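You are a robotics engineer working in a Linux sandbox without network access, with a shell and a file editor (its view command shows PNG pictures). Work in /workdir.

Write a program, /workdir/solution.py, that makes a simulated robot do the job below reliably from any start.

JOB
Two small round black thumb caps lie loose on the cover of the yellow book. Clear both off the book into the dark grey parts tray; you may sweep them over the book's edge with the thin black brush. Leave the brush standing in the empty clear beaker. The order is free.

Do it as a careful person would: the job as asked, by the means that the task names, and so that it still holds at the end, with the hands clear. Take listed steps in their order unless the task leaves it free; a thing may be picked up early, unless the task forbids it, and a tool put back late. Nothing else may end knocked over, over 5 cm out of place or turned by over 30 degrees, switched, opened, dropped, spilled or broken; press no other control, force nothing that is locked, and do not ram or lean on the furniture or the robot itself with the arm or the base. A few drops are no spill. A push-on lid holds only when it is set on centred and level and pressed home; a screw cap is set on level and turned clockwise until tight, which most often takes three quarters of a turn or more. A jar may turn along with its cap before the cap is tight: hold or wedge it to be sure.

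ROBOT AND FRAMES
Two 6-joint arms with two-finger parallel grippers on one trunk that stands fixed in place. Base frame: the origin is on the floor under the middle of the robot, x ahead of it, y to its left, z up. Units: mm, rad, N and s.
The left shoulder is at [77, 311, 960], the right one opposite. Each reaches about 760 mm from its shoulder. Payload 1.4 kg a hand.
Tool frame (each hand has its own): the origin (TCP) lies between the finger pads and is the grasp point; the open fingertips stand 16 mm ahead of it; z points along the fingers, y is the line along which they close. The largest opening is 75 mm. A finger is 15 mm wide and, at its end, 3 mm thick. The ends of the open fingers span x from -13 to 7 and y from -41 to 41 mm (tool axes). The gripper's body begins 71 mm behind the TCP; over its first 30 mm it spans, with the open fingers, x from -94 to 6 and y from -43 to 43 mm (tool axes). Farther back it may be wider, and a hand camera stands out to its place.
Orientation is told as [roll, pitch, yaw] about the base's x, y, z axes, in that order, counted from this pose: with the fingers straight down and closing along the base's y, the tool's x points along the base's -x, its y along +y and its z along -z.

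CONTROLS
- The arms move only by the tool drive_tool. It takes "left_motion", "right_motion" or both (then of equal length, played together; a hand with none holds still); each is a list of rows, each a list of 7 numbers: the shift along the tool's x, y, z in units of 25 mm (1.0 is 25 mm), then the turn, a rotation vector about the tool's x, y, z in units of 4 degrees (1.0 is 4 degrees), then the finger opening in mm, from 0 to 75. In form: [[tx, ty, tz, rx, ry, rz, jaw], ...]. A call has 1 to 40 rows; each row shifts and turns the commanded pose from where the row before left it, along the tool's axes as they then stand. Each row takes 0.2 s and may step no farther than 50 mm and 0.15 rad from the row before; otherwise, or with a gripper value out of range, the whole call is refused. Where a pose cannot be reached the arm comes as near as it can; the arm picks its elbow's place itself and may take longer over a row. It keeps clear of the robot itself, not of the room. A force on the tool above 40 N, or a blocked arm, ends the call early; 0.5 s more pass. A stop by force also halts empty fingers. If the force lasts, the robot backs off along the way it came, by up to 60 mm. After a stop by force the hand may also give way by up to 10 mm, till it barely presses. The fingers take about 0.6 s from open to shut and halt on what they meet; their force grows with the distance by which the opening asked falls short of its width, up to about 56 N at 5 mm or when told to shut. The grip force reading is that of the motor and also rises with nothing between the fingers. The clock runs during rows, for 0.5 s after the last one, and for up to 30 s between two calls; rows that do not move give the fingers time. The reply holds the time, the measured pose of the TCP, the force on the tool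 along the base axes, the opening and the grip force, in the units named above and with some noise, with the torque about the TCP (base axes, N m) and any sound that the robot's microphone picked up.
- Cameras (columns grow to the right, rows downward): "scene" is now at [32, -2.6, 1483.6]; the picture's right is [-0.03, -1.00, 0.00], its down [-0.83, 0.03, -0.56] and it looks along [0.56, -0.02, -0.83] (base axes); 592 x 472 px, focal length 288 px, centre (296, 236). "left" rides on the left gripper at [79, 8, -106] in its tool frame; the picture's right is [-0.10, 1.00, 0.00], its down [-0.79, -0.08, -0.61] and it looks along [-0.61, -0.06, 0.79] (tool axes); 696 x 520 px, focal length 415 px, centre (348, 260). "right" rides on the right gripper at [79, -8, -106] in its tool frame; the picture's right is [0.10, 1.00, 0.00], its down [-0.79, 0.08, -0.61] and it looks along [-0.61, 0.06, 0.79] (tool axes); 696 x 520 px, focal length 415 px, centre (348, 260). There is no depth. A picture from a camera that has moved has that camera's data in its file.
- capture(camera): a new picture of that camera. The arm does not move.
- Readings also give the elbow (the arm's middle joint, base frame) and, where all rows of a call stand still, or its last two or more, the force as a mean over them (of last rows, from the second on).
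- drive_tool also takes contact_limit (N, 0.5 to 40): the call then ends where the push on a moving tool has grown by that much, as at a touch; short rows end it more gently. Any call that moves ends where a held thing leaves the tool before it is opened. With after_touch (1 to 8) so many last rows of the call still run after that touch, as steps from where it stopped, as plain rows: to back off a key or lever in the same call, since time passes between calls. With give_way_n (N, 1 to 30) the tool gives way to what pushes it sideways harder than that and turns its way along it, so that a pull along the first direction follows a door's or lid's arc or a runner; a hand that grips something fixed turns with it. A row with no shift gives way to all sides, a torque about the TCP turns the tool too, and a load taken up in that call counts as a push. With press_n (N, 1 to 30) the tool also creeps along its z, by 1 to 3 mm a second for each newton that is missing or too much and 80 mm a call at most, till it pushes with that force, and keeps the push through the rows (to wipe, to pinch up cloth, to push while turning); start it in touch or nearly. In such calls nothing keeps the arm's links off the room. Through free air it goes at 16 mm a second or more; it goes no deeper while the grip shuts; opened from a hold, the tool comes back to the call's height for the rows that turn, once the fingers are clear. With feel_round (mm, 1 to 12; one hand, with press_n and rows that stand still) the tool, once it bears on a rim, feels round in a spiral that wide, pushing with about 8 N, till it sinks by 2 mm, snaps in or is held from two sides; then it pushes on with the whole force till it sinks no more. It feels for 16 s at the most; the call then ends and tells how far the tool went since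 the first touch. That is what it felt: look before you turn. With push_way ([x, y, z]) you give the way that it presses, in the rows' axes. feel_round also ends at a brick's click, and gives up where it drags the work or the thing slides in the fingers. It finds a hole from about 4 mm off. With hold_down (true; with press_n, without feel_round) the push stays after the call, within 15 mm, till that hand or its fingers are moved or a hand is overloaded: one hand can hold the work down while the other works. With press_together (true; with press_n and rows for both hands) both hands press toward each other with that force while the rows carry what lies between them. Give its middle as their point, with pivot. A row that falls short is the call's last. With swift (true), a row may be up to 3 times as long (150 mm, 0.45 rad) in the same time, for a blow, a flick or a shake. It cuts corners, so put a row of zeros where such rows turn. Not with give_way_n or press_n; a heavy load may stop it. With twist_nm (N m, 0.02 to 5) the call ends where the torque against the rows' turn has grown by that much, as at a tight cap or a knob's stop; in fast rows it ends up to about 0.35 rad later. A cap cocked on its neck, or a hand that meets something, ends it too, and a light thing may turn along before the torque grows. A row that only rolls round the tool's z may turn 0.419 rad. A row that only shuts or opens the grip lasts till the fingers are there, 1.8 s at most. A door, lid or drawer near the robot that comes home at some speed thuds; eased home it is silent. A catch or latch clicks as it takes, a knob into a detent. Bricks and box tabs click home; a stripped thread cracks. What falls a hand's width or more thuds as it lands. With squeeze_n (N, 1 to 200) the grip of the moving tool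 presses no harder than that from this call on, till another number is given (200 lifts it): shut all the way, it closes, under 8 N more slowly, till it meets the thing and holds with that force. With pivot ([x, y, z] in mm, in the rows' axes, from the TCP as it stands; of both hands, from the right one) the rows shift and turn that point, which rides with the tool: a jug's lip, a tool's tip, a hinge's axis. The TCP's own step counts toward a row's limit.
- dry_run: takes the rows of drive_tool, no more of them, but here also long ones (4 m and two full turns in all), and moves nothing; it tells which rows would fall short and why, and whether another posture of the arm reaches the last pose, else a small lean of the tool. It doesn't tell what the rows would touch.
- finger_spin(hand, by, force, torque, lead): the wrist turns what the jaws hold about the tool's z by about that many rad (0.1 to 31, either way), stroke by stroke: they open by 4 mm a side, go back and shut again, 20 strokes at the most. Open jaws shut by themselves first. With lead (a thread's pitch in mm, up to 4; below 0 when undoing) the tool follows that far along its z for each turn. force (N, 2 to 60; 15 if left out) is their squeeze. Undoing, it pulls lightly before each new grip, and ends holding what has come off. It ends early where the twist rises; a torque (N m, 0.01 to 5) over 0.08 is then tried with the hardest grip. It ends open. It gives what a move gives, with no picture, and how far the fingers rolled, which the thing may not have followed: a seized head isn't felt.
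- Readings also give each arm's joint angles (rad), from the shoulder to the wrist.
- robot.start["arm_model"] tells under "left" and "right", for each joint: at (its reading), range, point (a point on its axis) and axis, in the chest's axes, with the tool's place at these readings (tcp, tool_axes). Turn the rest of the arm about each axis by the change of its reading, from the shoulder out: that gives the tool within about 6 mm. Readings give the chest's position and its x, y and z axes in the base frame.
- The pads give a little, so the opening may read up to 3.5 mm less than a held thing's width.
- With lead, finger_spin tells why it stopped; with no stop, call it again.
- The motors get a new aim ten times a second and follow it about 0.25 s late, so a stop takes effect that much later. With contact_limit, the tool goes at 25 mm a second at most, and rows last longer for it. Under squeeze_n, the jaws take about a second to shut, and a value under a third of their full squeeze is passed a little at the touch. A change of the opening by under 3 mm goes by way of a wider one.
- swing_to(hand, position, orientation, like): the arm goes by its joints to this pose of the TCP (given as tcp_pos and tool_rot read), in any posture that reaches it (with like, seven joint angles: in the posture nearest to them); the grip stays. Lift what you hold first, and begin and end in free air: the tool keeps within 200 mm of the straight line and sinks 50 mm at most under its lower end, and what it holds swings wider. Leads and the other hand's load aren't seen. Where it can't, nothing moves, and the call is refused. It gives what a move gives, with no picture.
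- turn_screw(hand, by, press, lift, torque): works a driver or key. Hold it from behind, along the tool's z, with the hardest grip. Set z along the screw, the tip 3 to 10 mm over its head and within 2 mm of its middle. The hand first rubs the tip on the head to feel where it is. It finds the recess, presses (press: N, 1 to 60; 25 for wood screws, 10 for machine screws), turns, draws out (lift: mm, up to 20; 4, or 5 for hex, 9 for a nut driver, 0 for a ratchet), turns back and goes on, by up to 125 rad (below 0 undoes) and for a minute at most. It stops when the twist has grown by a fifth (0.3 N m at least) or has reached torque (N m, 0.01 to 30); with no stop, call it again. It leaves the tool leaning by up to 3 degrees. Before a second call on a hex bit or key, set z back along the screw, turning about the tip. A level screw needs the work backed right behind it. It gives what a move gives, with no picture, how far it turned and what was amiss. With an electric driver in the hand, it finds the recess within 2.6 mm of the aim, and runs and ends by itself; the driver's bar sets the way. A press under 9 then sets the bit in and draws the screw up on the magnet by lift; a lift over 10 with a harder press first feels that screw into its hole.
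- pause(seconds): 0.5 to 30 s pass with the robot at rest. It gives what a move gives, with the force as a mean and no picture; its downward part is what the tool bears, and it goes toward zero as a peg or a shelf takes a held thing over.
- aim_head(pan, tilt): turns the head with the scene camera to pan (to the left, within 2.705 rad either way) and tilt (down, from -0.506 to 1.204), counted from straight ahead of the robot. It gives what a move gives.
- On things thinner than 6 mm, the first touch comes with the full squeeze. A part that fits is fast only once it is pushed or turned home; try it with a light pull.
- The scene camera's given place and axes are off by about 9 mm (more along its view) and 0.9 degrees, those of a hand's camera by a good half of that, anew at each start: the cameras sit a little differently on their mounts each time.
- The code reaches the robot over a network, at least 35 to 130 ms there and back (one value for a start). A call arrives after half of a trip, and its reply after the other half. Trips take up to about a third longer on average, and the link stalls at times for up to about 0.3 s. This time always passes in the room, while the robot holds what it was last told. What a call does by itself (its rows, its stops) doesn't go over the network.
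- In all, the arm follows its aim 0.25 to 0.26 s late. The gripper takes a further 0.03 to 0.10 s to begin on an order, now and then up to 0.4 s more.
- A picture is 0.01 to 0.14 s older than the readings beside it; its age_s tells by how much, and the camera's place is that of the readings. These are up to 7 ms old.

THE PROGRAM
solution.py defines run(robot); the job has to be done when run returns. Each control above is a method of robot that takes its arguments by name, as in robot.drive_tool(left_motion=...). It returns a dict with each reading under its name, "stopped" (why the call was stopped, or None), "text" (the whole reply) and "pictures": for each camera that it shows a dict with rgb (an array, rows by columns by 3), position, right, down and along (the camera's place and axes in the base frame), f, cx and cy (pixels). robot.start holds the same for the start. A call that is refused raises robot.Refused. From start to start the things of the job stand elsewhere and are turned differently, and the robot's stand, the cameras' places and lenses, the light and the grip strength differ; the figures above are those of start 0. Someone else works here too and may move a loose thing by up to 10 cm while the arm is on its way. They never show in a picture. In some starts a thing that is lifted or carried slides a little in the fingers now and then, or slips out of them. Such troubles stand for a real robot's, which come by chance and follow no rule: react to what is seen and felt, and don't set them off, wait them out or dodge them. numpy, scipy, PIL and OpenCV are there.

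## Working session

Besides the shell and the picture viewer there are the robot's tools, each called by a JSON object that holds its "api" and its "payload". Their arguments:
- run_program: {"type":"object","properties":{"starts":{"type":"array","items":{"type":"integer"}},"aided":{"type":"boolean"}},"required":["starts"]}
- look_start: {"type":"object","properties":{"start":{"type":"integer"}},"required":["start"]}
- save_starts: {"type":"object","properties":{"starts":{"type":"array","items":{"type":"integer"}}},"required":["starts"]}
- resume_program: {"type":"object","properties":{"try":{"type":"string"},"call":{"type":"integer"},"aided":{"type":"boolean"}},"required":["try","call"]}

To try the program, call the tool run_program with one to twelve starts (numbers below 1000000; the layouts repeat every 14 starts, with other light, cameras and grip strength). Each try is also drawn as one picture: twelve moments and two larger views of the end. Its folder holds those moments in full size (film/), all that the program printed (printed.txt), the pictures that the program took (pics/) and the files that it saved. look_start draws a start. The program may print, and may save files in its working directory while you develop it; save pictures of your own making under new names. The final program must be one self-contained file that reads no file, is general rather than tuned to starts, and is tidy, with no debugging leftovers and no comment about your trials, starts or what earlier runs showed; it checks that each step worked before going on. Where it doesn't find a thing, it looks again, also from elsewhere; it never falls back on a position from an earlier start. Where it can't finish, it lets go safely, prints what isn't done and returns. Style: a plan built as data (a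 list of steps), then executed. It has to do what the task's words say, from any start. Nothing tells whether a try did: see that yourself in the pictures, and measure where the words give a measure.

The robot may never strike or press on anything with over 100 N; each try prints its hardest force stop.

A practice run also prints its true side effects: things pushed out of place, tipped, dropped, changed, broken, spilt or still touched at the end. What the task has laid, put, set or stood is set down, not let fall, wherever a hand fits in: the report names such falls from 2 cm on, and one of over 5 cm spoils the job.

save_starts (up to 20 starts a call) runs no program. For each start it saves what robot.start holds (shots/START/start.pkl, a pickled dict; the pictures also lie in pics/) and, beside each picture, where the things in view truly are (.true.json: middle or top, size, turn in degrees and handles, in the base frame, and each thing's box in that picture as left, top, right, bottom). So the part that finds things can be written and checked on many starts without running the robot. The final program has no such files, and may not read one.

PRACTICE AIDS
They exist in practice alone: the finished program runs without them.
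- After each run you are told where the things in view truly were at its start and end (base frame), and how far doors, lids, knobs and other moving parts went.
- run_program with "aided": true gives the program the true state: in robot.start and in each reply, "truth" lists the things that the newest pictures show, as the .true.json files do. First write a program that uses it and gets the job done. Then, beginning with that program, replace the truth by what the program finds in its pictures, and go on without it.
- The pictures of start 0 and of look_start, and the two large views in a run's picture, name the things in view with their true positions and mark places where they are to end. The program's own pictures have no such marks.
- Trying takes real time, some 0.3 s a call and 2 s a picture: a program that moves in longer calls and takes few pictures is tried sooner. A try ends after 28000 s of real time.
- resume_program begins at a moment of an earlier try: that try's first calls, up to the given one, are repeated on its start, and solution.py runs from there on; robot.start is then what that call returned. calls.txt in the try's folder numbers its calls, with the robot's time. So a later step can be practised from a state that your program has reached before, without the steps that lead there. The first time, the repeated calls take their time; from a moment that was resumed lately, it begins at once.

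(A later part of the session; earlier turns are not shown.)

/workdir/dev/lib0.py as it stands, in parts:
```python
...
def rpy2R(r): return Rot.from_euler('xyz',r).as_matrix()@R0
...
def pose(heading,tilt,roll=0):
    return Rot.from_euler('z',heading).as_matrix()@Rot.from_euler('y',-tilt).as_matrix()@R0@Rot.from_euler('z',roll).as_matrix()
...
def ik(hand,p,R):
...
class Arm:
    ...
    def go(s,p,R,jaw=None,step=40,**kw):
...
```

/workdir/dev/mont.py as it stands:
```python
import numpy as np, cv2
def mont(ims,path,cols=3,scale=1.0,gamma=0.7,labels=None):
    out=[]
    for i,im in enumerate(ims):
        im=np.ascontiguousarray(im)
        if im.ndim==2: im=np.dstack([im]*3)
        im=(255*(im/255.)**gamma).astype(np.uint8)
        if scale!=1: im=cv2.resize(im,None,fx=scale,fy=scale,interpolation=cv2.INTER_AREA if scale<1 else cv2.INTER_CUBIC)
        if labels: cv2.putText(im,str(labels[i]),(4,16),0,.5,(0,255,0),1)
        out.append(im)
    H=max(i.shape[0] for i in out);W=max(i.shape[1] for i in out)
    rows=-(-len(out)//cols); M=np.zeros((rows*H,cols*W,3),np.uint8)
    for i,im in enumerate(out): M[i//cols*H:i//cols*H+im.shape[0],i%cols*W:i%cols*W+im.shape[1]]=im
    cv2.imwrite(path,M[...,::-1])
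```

View /workdir/pics/m.png

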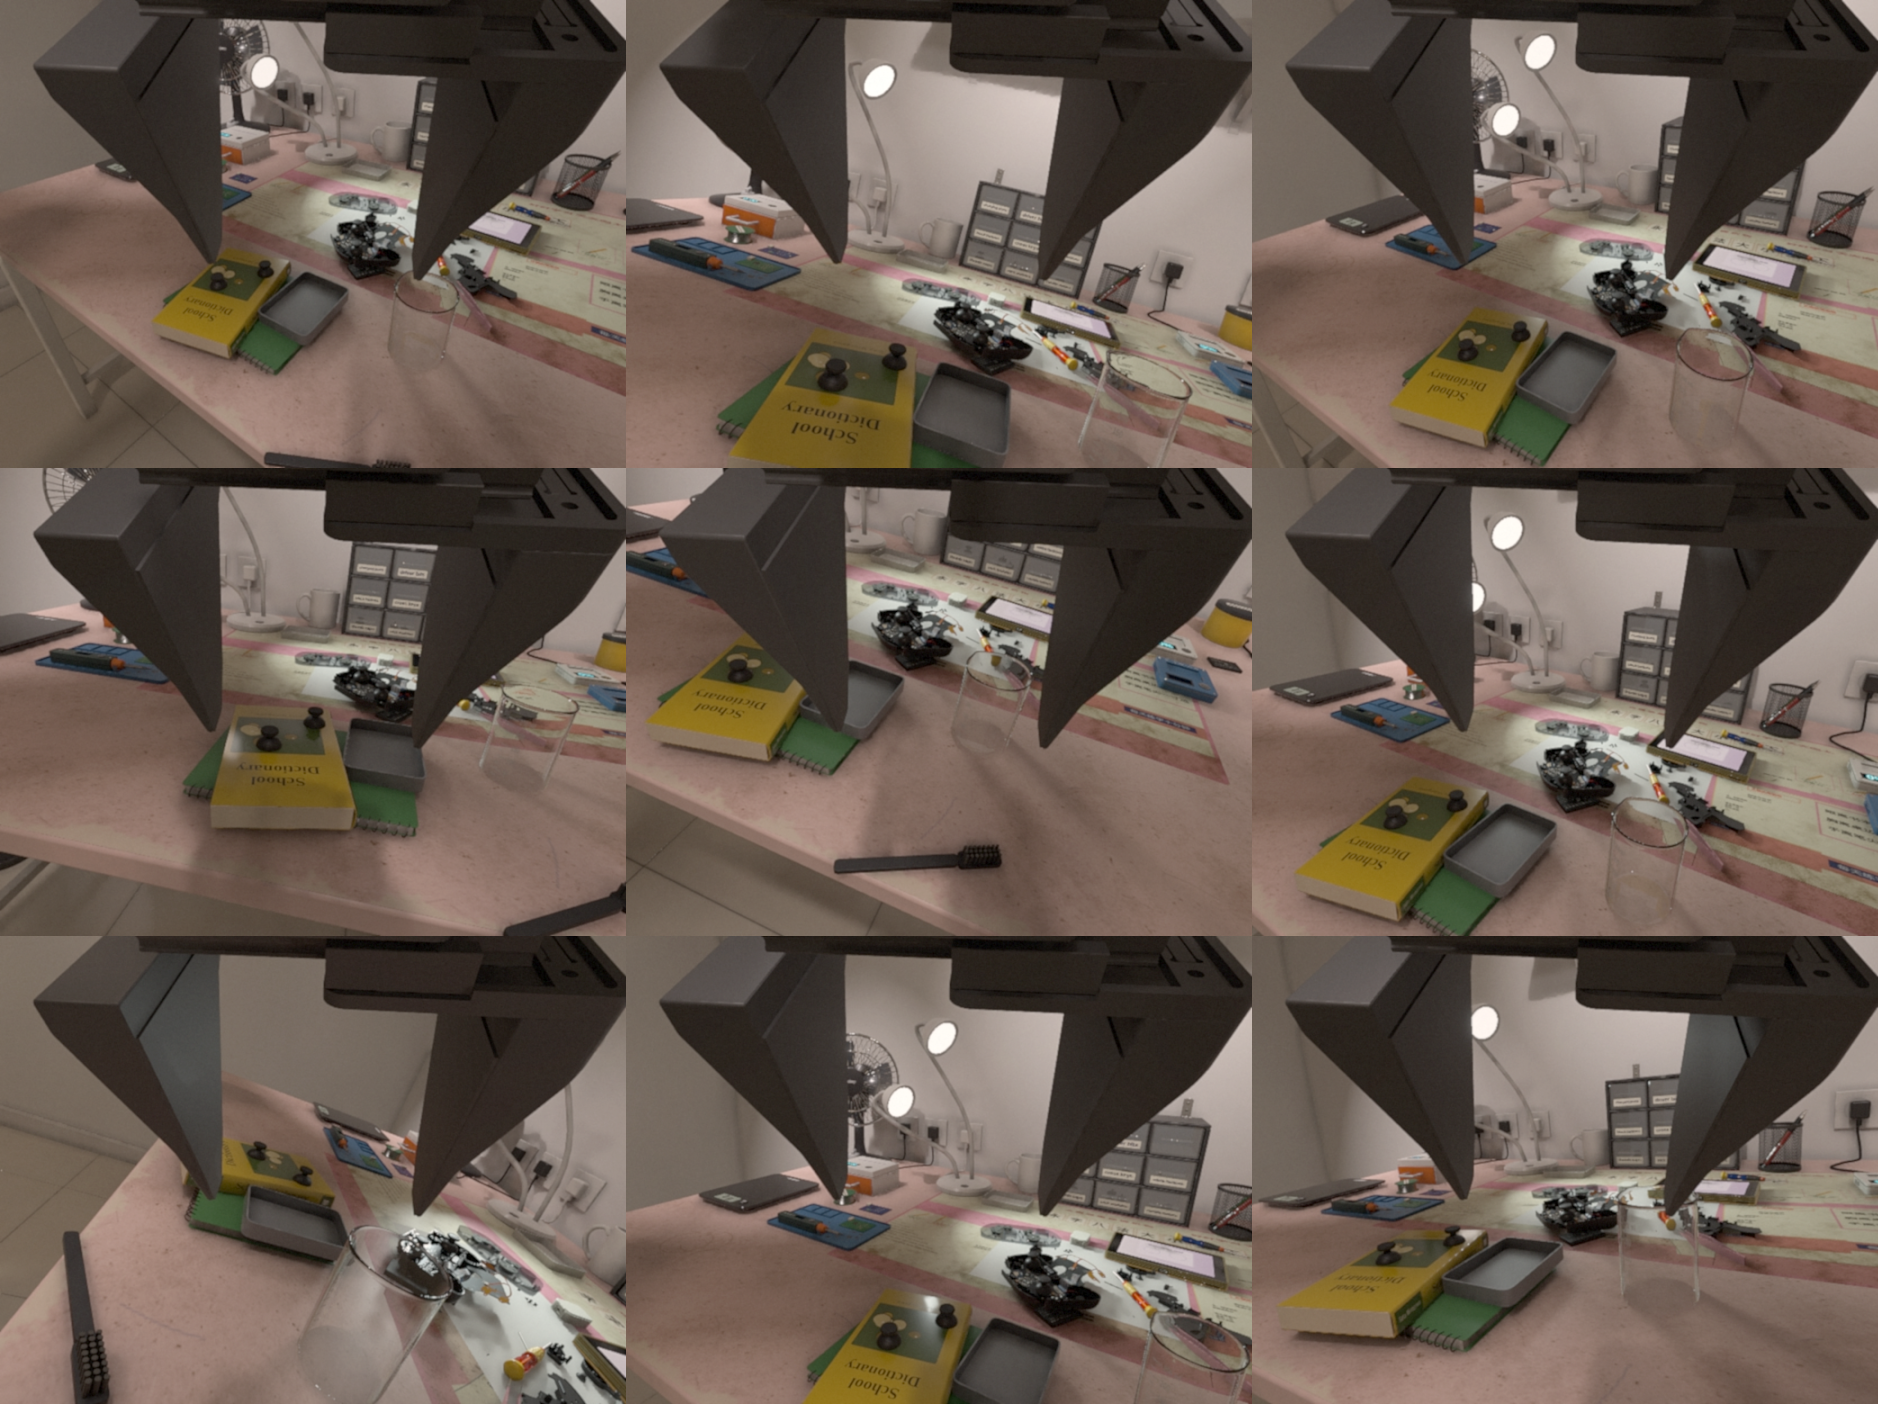

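View /workdir/pics/m2.png

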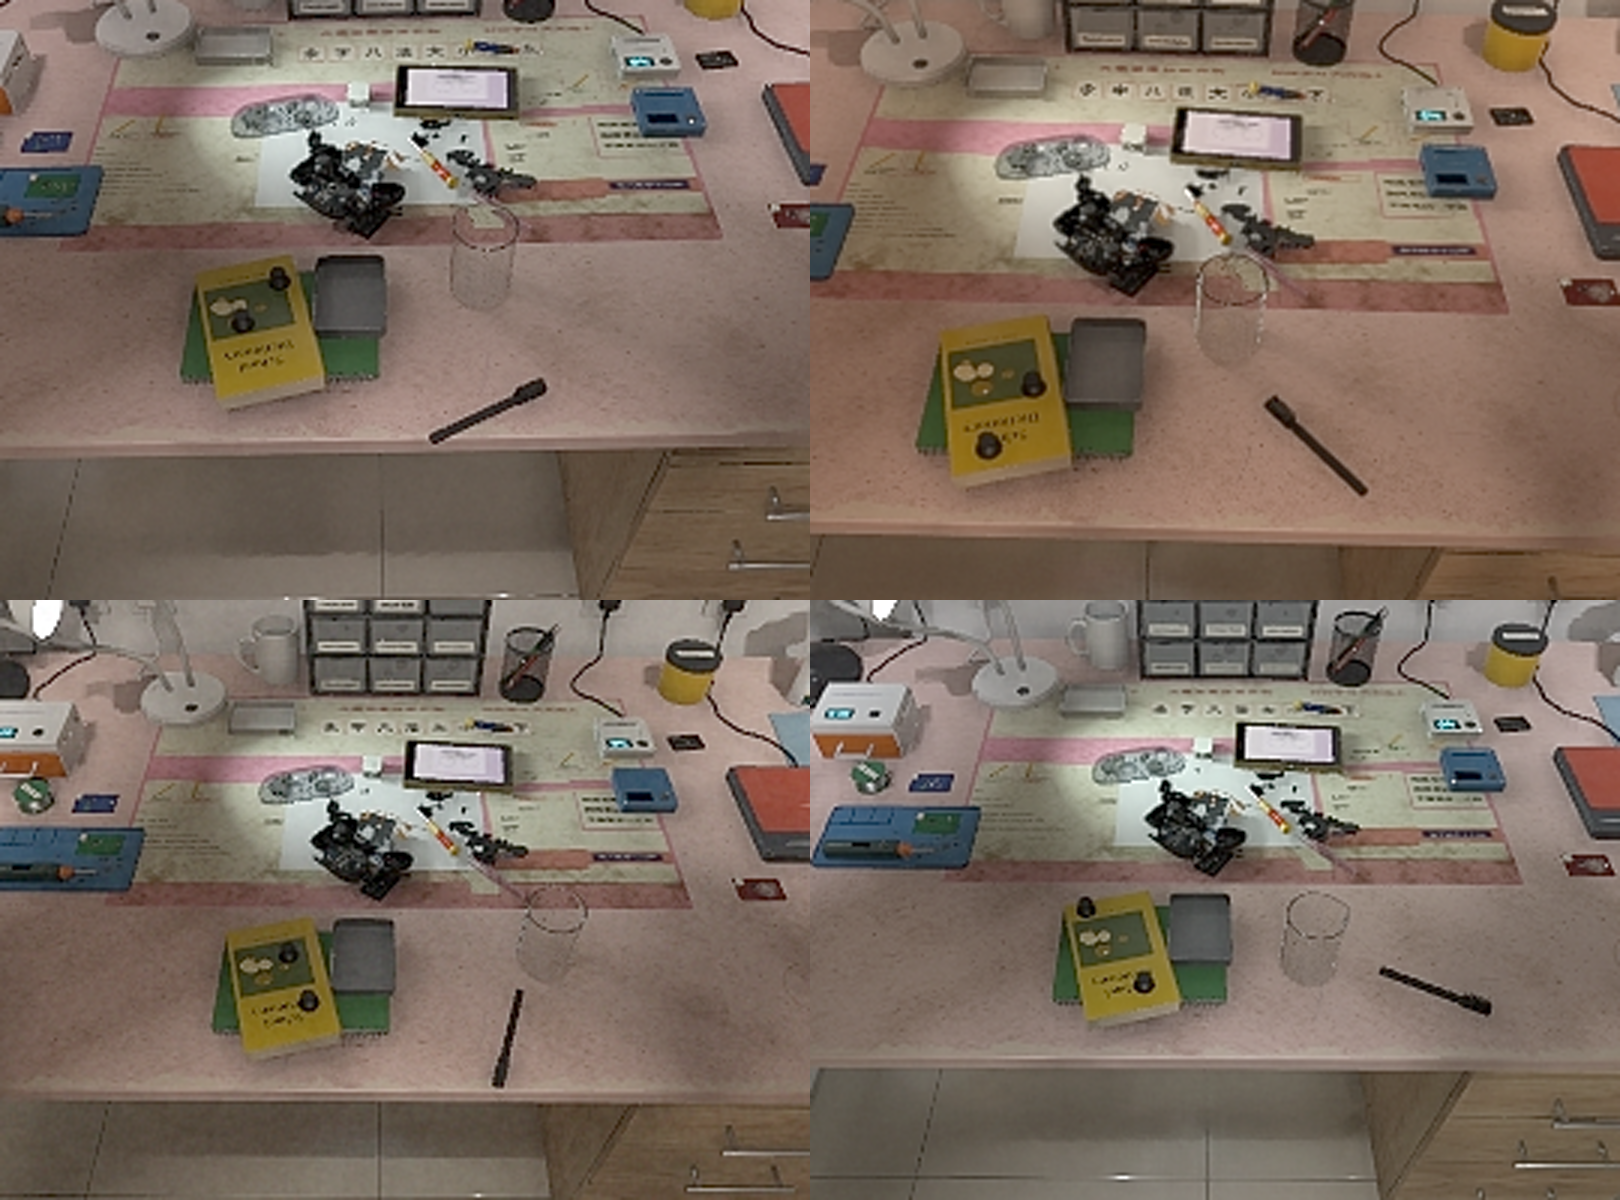

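```bash
cd /workdir; cat > dev/truepose.py <<'EOF'
import pickle, numpy as np
from lib0 import *
from scipy.optimize import least_squares
def circ(r,z,n=48):
    a=np.arange(n)*2*np.pi/n; return np.c_[r*np.cos(a),r*np.sin(a),np.full(n,z)]
def box(a,b,z0,z1,r=0):
    return np.vstack([circ(r,z,16)+[sx*(a/2-r),sy*(b/2-r),0] for sx in(-1,1) for sy in(-1,1) for z in(z0,z1)])
def model(t,truth):
    n=t['name']
    if 'box' not in t or 'size' not in t: return None
    c=np.array([*t['centre'][:2],0]); z0,z1=t['foot_top_z']; yaw=t['yaw']
    if n=='thumb cap' and t['tilt']<3: P=np.vstack([circ(12.5,z0),circ(9,z1-.7)])
    elif n=='paperback': P=box(178,112,z0,z1); yaw=t['yaw']; 
    elif n=='parts tray': P=box(110,80,z0,z1,8)
    elif n=='lab beaker':
        c=c-2*np.array([np.cos(np.radians(yaw)),np.sin(np.radians(yaw)),0])*-1; P=np.vstack([circ(33,z0),circ(35.5,z1)])
    elif n=='antistatic brush' and t['tilt']<3: P=np.vstack([box(138,11,z0,z0+5,3),box(34,12,z0,z1,2)+[50,0,0]])
    else: return None
    return P@Rot.from_euler('z',yaw,degrees=True).as_matrix().T+c
def cam(pic): return np.array(pic['position']),np.array([pic['right'],pic['down'],pic['along']]).T
def proj(P,c,R,pic):
    Q=(P-c)@R; return Q[:,:2]/Q[:,2:]*pic['f']+[pic['cx'],pic['cy']]
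def resid(l,c,R,names=None,verbose=False):
    pic=l['pic'];H,W=pic['rgb'].shape[:2];out=[]
    for t in l['truth']:
        if names and t['name'] not in names: continue
        P=model(t,l['truth'])
        if P is None: continue
        u=proj(P,c,R,pic); b=np.r_[u.min(0),u.max(0)]; tb=np.array(t['box'])
        ok=(tb>1)&(tb<np.array([W,H,W,H])-2)
        if not ok.all(): continue
        if verbose: print('   ',t['name'],b-tb)
        out+=list((b-tb)[ok])
    return np.array(out)
def fit(l,names=None):
    c,R=cam(l['pic'])
    f=lambda x:resid(l,c+x[:3],Rot.from_rotvec(x[3:]/57.3).as_matrix()@R,names)
    if len(f(np.zeros(6)))<12: return None
    s=least_squares(f,np.zeros(6),loss='soft_l1')
    return c+s.x[:3],Rot.from_rotvec(s.x[3:]/57.3).as_matrix()@R,s
if __name__=='__main__':
    L=pickle.load(open('runs/004_start0/log.pkl','rb'))
    for l in L[:5]:
        c,R,s=fit(l,['thumb cap','parts tray','lab beaker','antistatic brush']); print(l['cam'],s.x); resid(l,c,R,verbose=True)
    print([t for t in L[3]['truth'] if t['name']=='paperback'])
EOF
./py dev/truepose.py
```

```text
Traceback (most recent call last):
  File "/workdir/dev/truepose.py", line 44, in <module>
    c,R,s=fit(l,['thumb cap','parts tray','lab beaker','antistatic brush']); print(l['cam'],s.x); resid(l,c,R,verbose=True)
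    ^^^^^
TypeError: cannot unpack non-iterable NoneType object
```

```bash
cd /workdir; ./py -c "
from truepose import *
L=pickle.load(open('runs/004_start0/log.pkl','rb'))
for l in L[:8]:
    print([(t['name'],t.get('box')) for t in l['truth'] if 'box' in t])
    o=fit(l,['thumb cap','parts tray','lab beaker','antistatic brush'])
    if o: c,R,s=o; print(l['cam'],s.x); resid(l,c,R,verbose=True)
"
```

```text
[]
[]
[]
[]
[]
[]
[]
[]
```

```bash
cd /workdir; ls runs/004_start0/pics | head -20; cat runs/004_start0/pics/*right.json | head -c 600; ./py -c "
import pickle
L=pickle.load(open('runs/004_start0/log.pkl','rb'))
print(); print(L[1]['truth'][:7]); print({k:v for k,v in L[1]['pic'].items() if k!='rgb'})"
```

```text
000_left.json
000_left.png
000_right.json
000_right.png
000_scene.json
000_scene.png
006_scene.json
006_scene.png
009_right.json
009_right.png
013_right.json
013_right.png
016_right.json
016_right.png
020_right.json
020_right.png
023_right.json
023_right.png
027_right.json
027_right.png
{"position": [225.6, -142.8, 1077.8], "right": [-0.101, 0.9949, 0.0069], "down": [0.785, 0.0754, 0.6148], "along": [0.6111, 0.0675, -0.7887], "f": 414.7, "cx": 348.0, "cy": 260.0, "age_s": 0.032}{"position": [370.3, -200.1, 1117.5], "right": [-0.5472, 0.8365, 0.0277], "down": [0.4361, 0.2566, 0.8625], "along": [0.7144, 0.4841, -0.5053], "f": 414.7, "cx": 348.0, "cy": 260.0, "age_s": 0.03}{"position": [357.9, 36.7, 984.1], "right": [-0.1869, 0.9661, -0.1778], "down": [0.1284, 0.2033, 0.9706], "along": [0.974, 0.1586, -0.1621], "f": 414.7, "cx": 348.0, "cy": 260.0, "age_s": 0.048}{"position": [3
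[{'name': 'thumb cap', 'centre': [630.0, 139.0, 794.0], 'size': [25.0, 25.0, 18.0], 'yaw': -145.0, 'tilt': 0, 'foot_top_z': [785.0, 803.0]}, {'name': 'grey parts tray', 'top': [680.0, 26.0, 764.0], 'size': [100.0, 70.0], 'yaw': 0.0}, {'name': 'thumb cap', 'centre': [689.0, 104.0, 794.0], 'size': [25.0, 25.0, 18.0], 'yaw': 140.0, 'tilt': 0, 'foot_top_z': [785.0, 803.0]}, {'name': 'antistatic brush', 'centre': [534.0, -116.0, 758.0], 'size': [138.0, 14.0, 17.0], 'yaw': -63.0, 'tilt': 0, 'foot_top_z': [750.0, 767.0]}, {'name': 'beaker', 'top': [710.0, -121.0, 754.0], 'size': [47.0, 47.0], 'yaw': -128.0}, {'name': 'lab beaker', 'centre': [711.0, -120.0, 797.0], 'size': [75.0, 71.0, 95.0], 'yaw': -128.0, 'tilt': 0, 'foot_top_z': [750.0, 845.0]}, {'name': 'parts tray', 'centre': [680.0, 26.0, 771.0], 'size': [110.0, 80.0, 16.0], 'yaw': 0.0, 'tilt': 0, 'foot_top_z': [763.0, 779.0]}]
{'position': array([ 370.3, -200.1, 1117.5]), 'right': array([-0.5472,  0.8365,  0.0277]), 'down': array([0.4361, 0.2566, 0.8625]), 'along': array([ 0.7144,  0.4841, -0.5053]), 'f': 414.7, 'cx': 348.0, 'cy': 260.0, 'age_s': 0.03}
```

```bash
cd /workdir; cat > dev/over.py <<'EOF'
from truepose import *
from mont import *
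import cv2
def rz(d): return Rot.from_euler('z',d,degrees=True).as_matrix()
def rrect(a,b,r,z):
    out=[]
    for k,(sx,sy) in enumerate(((1,1),(-1,1),(-1,-1),(1,-1))):
        t=np.linspace(k*np.pi/2,(k+1)*np.pi/2,6); out.append(np.c_[sx*(a/2-r)+r*np.cos(t),sy*(b/2-r)+r*np.sin(t),np.full(6,z)])
    return np.vstack(out)
def curves(truth):
    C=[]
    for t in truth:
        n=t['name']
        if n not in('thumb cap','paperback','parts tray','lab beaker','antistatic brush','notebook'): continue
        c=np.array([*t['centre'][:2],0]); z0,z1=t['foot_top_z']; R=rz(t['yaw'])
        L={'thumb cap':[circ(12.5,z0),circ(9,z1)],'paperback':[rrect(178,112,.1,z1)],'parts tray':[rrect(110,80,8,z1)],'lab beaker':[circ(35.5,z1)+[2,0,0],circ(33,z0)+[2,0,0]],
           'antistatic brush':[rrect(138,11,3,z0+3)],'notebook':[rrect(155,210,1,z1)]}[n]
        C+=[P@R.T+c for P in L]
    return C
def draw(pic,C,c=None,R=None,col=(0,255,255),im=None):
    if c is None: c,R=cam(pic)
    im=pic['rgb'].copy() if im is None else im
    for P in C:
        if (((P-c)@R)[:,2]<10).any(): continue
        cv2.polylines(im,[np.round((proj(P,c,R,pic)-.5)*16).astype(np.int32)],True,col,1,cv2.LINE_AA,4)
    return im
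if __name__=='__main__':
    ims=[]
    for s in (0,7,10):
        L=pickle.load(open(f'runs/004_start{s}/log.pkl','rb'))
        T={(t['name'],str(t.get('centre'))):t for l in L for t in l['truth']}.values()
        for i in (2,5,17): ims.append(draw(L[i]['pic'],curves(T))[::-1,::-1])
    mont(ims,'pics/m.png',3,.9)
EOF
./py dev/over.py
```

```text
(no output)
```

View /workdir/pics/m.png

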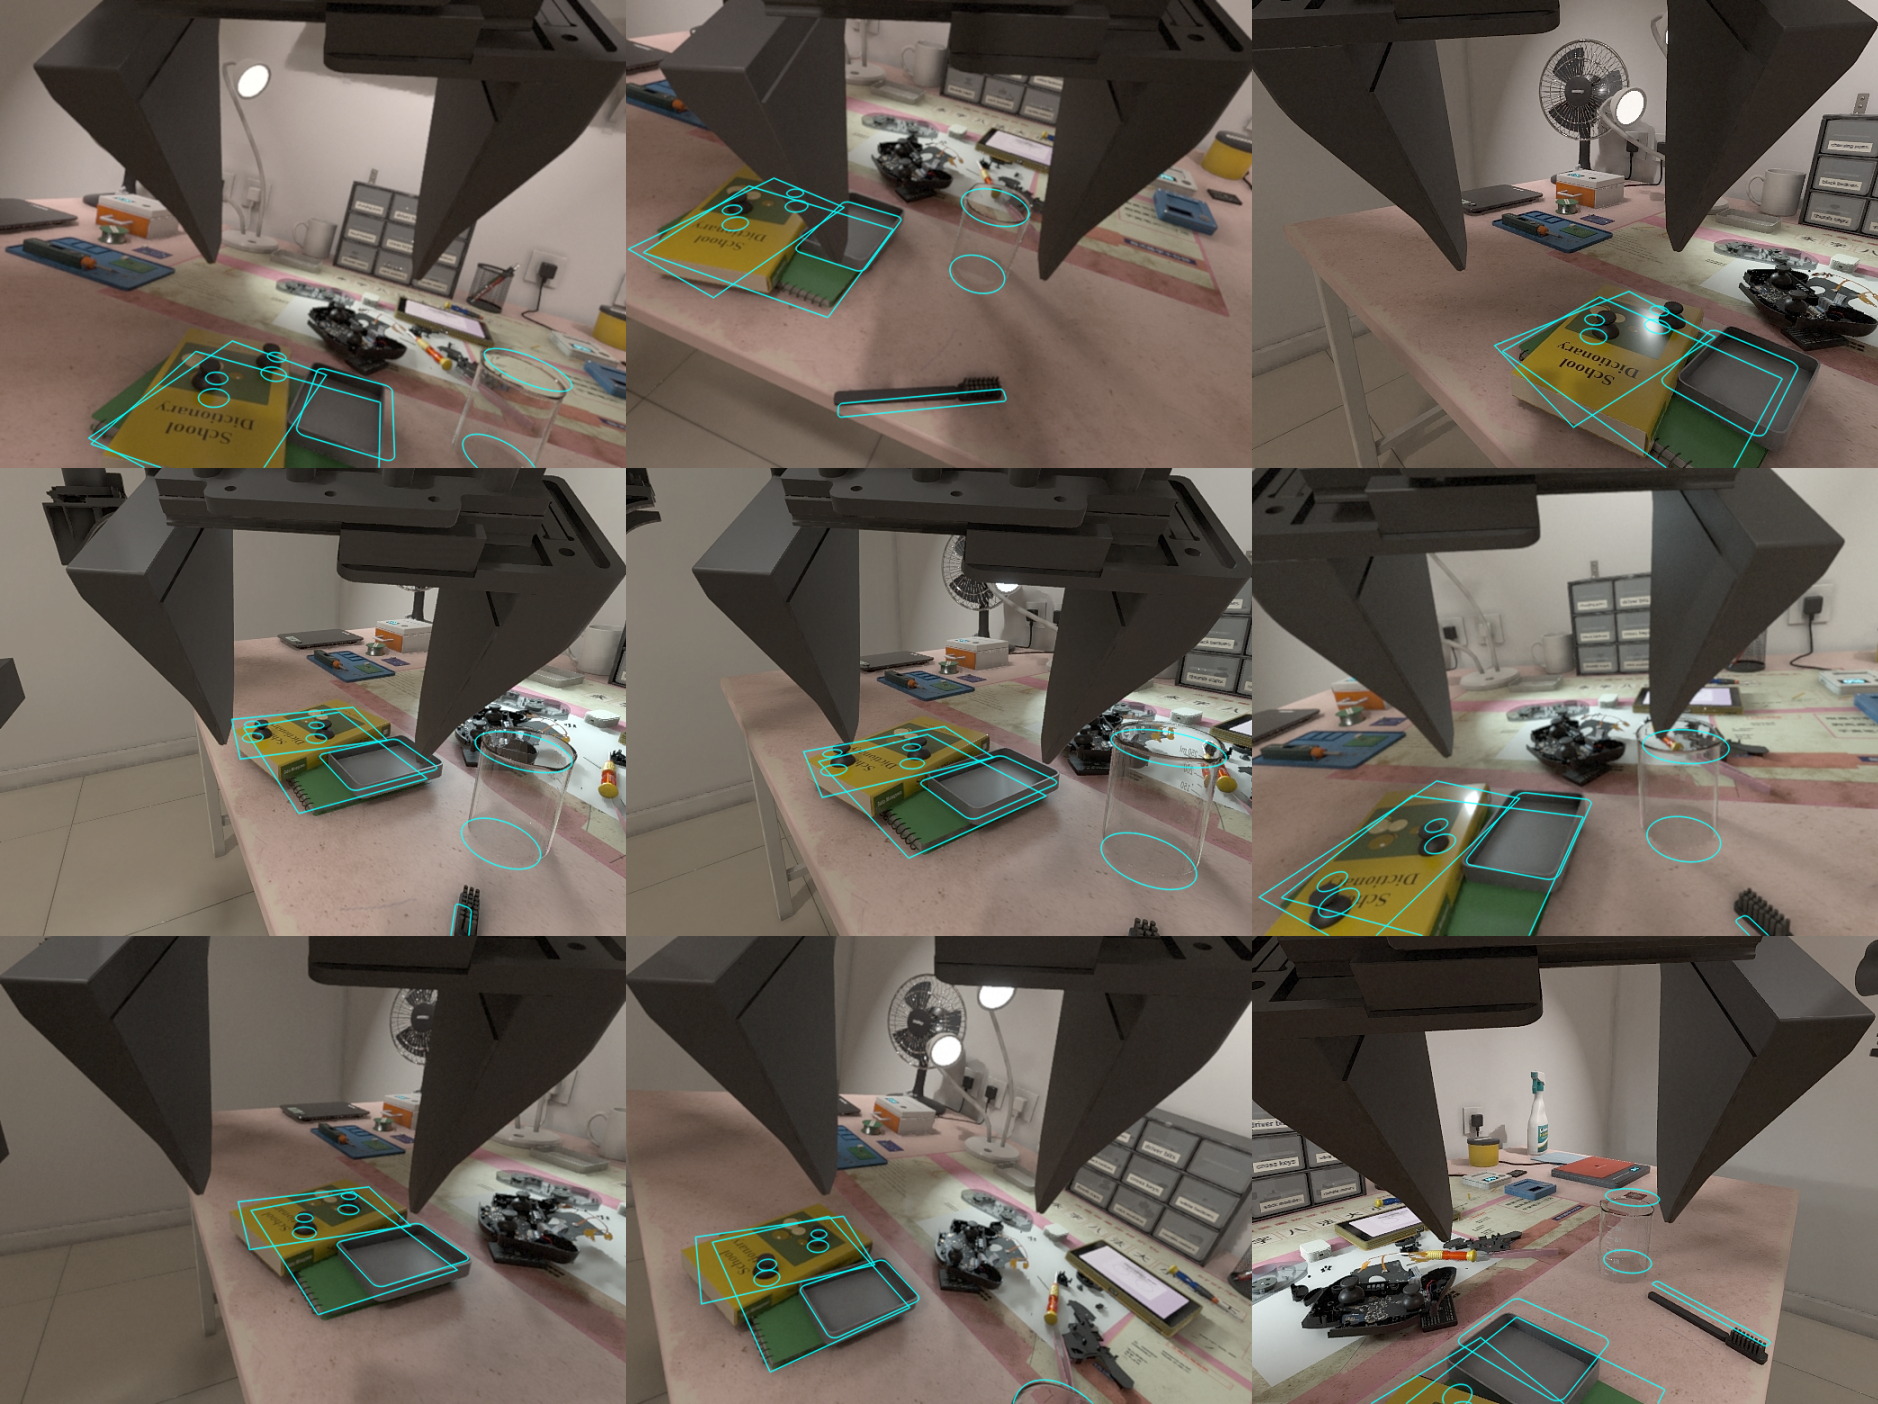

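```bash
cd /workdir; cat > solution.py <<'EOF'
import sys; sys.path.insert(0,'/workdir/dev')
from lib0 import *
def run(robot):
    log=[]
    A={h:Arm(robot,h) for h in ('left','right')}
    def shot(h,cam=None):
        r=robot.pause(seconds=.5); c=robot.capture(camera=cam or h)
        log.append(dict(cam=cam or h,read={k:v for k,v in r.items() if k not in('pictures','truth')},pic=c['pictures'][cam or h],truth=c['truth']))
    A['left'].go([260,470,1000],pose(0,0))
    A['right'].go([330,-160,1130],pose(0.5,0.5))
    R=pose(1.45,1.15); p=[330,-120,1130]; print(ik('right',p,R))
    A['right'].go(p,R)
    for p,R,j in (([330,150,1020],pose(0,0.2),75),([330,150,1020],pose(0,0.2),0),([330,180,1020],pose(-1.57,0.0),75),([330,180,1020],pose(-1.57,0.0),0),([330,180,1020],pose(-1.57,0.0),30),([330,150,1020],pose(1.3,0.0),75),([440,150,1080],pose(0,1.57),11),([440,150,1080],pose(0,1.57,1.57),11),([440,150,1080],pose(0,1.57,-1.57),75)):
        print(ik('left',p,R)); A['left'].go(p,R,j); robot.pause(seconds=1); shot('right'); shot('left')
    pickle.dump(log,open('log.pkl','wb'))
EOF
```

```text
(no output)
```

{"api": "run_program", "payload": {"starts": [7], "aided": true}}

```text
start 7: the program ran to its end; ended at 68 s after 57 calls; force stops 0; side effects: none; picture: runs/005_start7/film.png
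truly, at the start (base frame, mm): thumb cap middle [465.0, 177.0, 794.0], turned 18.0 degrees; grey parts tray top [580.0, 76.0, 764.0], turned 0.0 degrees; thumb cap middle [536.0, 144.0, 794.0], turned -75.0 degrees; antistatic brush middle [496.0, -135.0, 758.0], turned 40.0 degrees; beaker top [634.0, -50.0, 754.0], turned 74.0 degrees; paperback middle [534.0, 174.0, 774.0], turned 172.0 degrees; notebook middle [550.0, 150.0, 756.0], turned 0.0 degrees; parts tray middle [580.0, 76.0, 771.0], turned 0.0 degrees; lab beaker middle [633.0, -52.0, 797.0], turned 74.0 degrees
truly, at the end (base frame, mm): thumb cap middle [465.0, 177.0, 794.0], turned 18.0 degrees; grey parts tray top [580.0, 76.0, 764.0], turned 0.0 degrees; thumb cap middle [536.0, 144.0, 794.0], turned -75.0 degrees; antistatic brush middle [496.0, -135.0, 758.0], turned 40.0 degrees; paperback middle [534.0, 174.0, 774.0], turned 172.0 degrees; notebook middle [550.0, 150.0, 756.0], turned 0.0 degrees; parts tray middle [580.0, 76.0, 771.0], turned 0.0 degrees; lab beaker middle [633.0, -52.0, 797.0], turned 74.0 degrees; thumb stick middle [726.0, 80.0, 782.0], turned to -0.0 degrees (shut 0.0, open 20.0); worn battery pack middle [718.0, 55.0, 753.0], turned -34.0 degrees
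truly, parts that move: thumb stick turns from 0 (shut) to 20 (open) degrees: -0 at the start, -0 to -0 on the way, -0 at the end; ribbon cable turns from 0 (shut) to 50 (open) degrees: 0.1 at the start, 0.1 to 0.1 on the way, 0.1 at the end
(array([ 0.18, -0.16,  0.  ,  1.65,  1.06,  0.51, -0.92]), np.float64(392.59866512563644))
(array([0.49, 0.14, 0.  , 1.5 , 1.33, 1.66, 0.48]), np.float64(416.91857886652525))
(array([0.49, 0.14, 0.  , 1.5 , 1.33, 1.66, 0.48]), np.float64(416.91857886652525))
(array([ 0.55,  0.18,  0.  ,  1.47,  1.49,  1.57, -1.02]), np.float64(421.6131020355964))
(array([ 0.55,  0.18,  0.  ,  1.47,  1.49,  1.57, -1.02]), np.float64(421.6131020355964))
(array([ 0.55,  0.18,  0.  ,  1.47,  1.49,  1.57, -1.02]), np.float64(421.6131020355964))
(array([0.36, 0.12, 0.  , 1.54, 1.48, 1.57, 1.66]), np.float64(411.68946406411123))
(array([ 0.61, -0.26,  0.  ,  2.44, -0.61,  2.18,  0.  ]), np.float64(234.28951252695575))
(array([ 0.74, -0.05,  0.  ,  2.46, -0.84,  2.31, -1.57]), np.float64(228.77458099236122))
(array([ 0.46, -0.26,  0.  ,  2.64, -0.8 ,  2.03,  1.57]), np.float64(188.01410954516783))
```

```bash
cd /workdir; ./py -c "
from over import *
L=pickle.load(open('runs/005_start7/log.pkl','rb'))
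ims=[]
for l in L[::2]:
    p=np.array(l['read']['left_tcp_pos']);R=rpy2R(l['read']['left_tool_rot'])
    C=[np.array([[-94,-43,z],[6,-43,z],[6,43,z],[-94,43,z]])@R.T+p for z in (-71,-101)]+[np.array([[0,0,0],[79,8,-106]])@R.T+p]
    ims.append(draw(l['pic'],C)[::-1,::-1])
mont(ims,'pics/m.png',3,.9,.55)
"
```

```text
(no output)
```

View /workdir/pics/m.png

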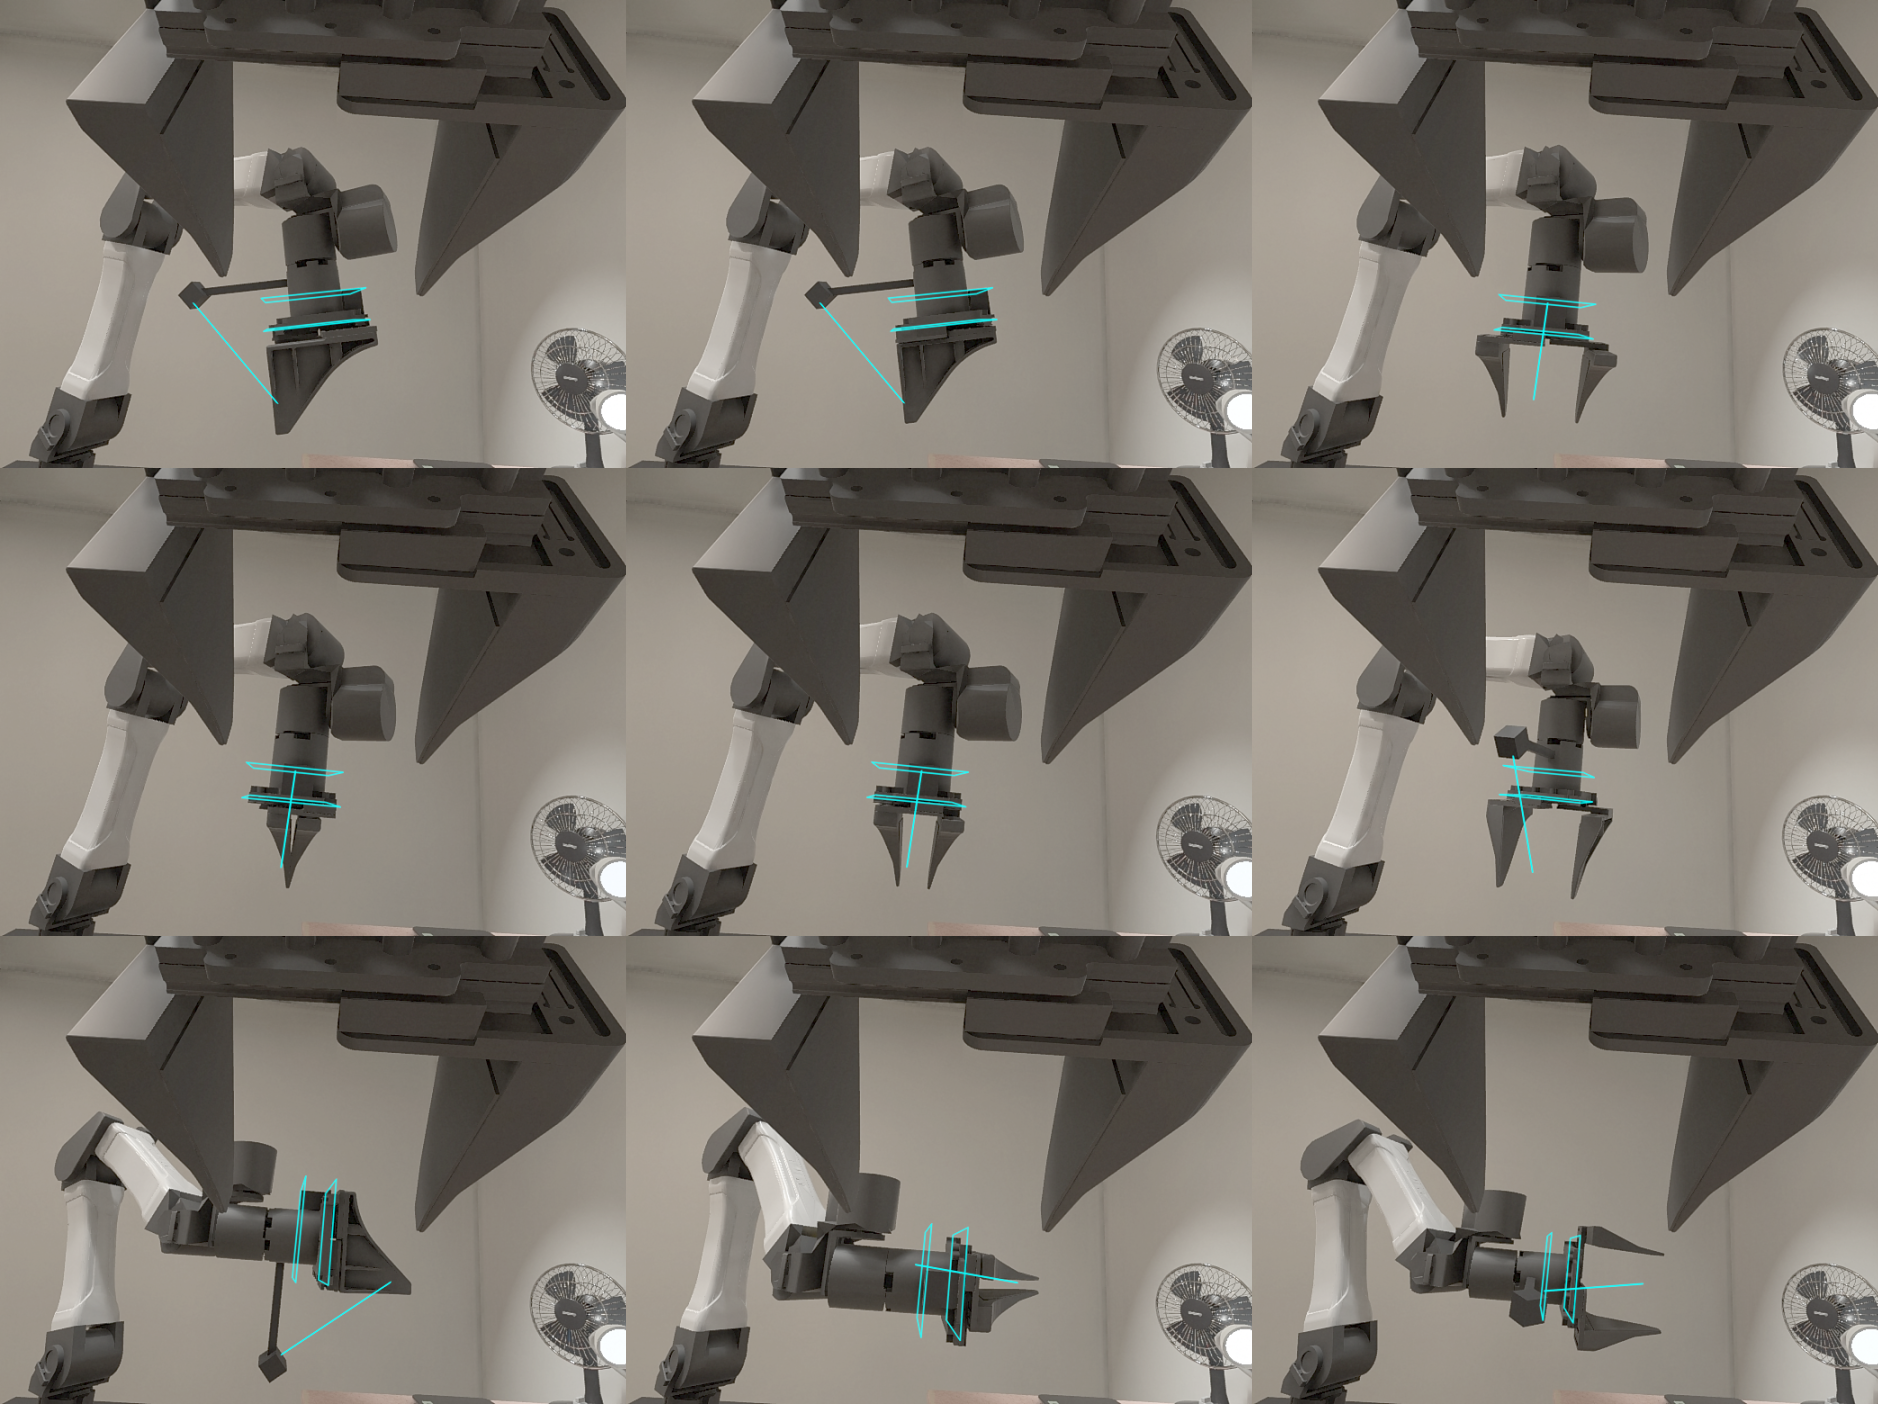

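```bash
cd /workdir; ./py -c "
from over import *
L=pickle.load(open('runs/005_start7/log.pkl','rb'))
ims=[]
for k,ax,off in ((2,0,0),(12,0,0),(4,1,0),(6,1,0)):
    l=L[k];p=np.array(l['read']['left_tcp_pos']);R=rpy2R(l['read']['left_tool_rot'])
    s=3
    a,z=np.meshgrid(np.arange(-140,120,1/s),np.arange(-190,40,1/s))
    P=np.zeros(a.shape+(3,));P[...,ax]=a;P[...,2]=z;P[...,1-ax]=off
    u=proj(P.reshape(-1,3)@R.T+p,*cam(l['pic']),l['pic']).reshape(a.shape+(2,)).astype(np.float32)-.5
    im=cv2.remap(l['pic']['rgb'],u[...,0],u[...,1],cv2.INTER_CUBIC)
    for x in range(-140,120,20):
        for zz in range(-180,40,20): cv2.circle(im,((x+140)*s,(zz+190)*s),3 if x==0 and zz==0 else 1,(0,255,255),-1)
    ims.append(im)
mont(ims,'pics/m.png',2,1,.55)
mont([l['pic']['rgb'][::-1,::-1] for l in L[1::2]][4:8],'pics/m2.png',2,1,.55)
"
```

```text
(no output)
```

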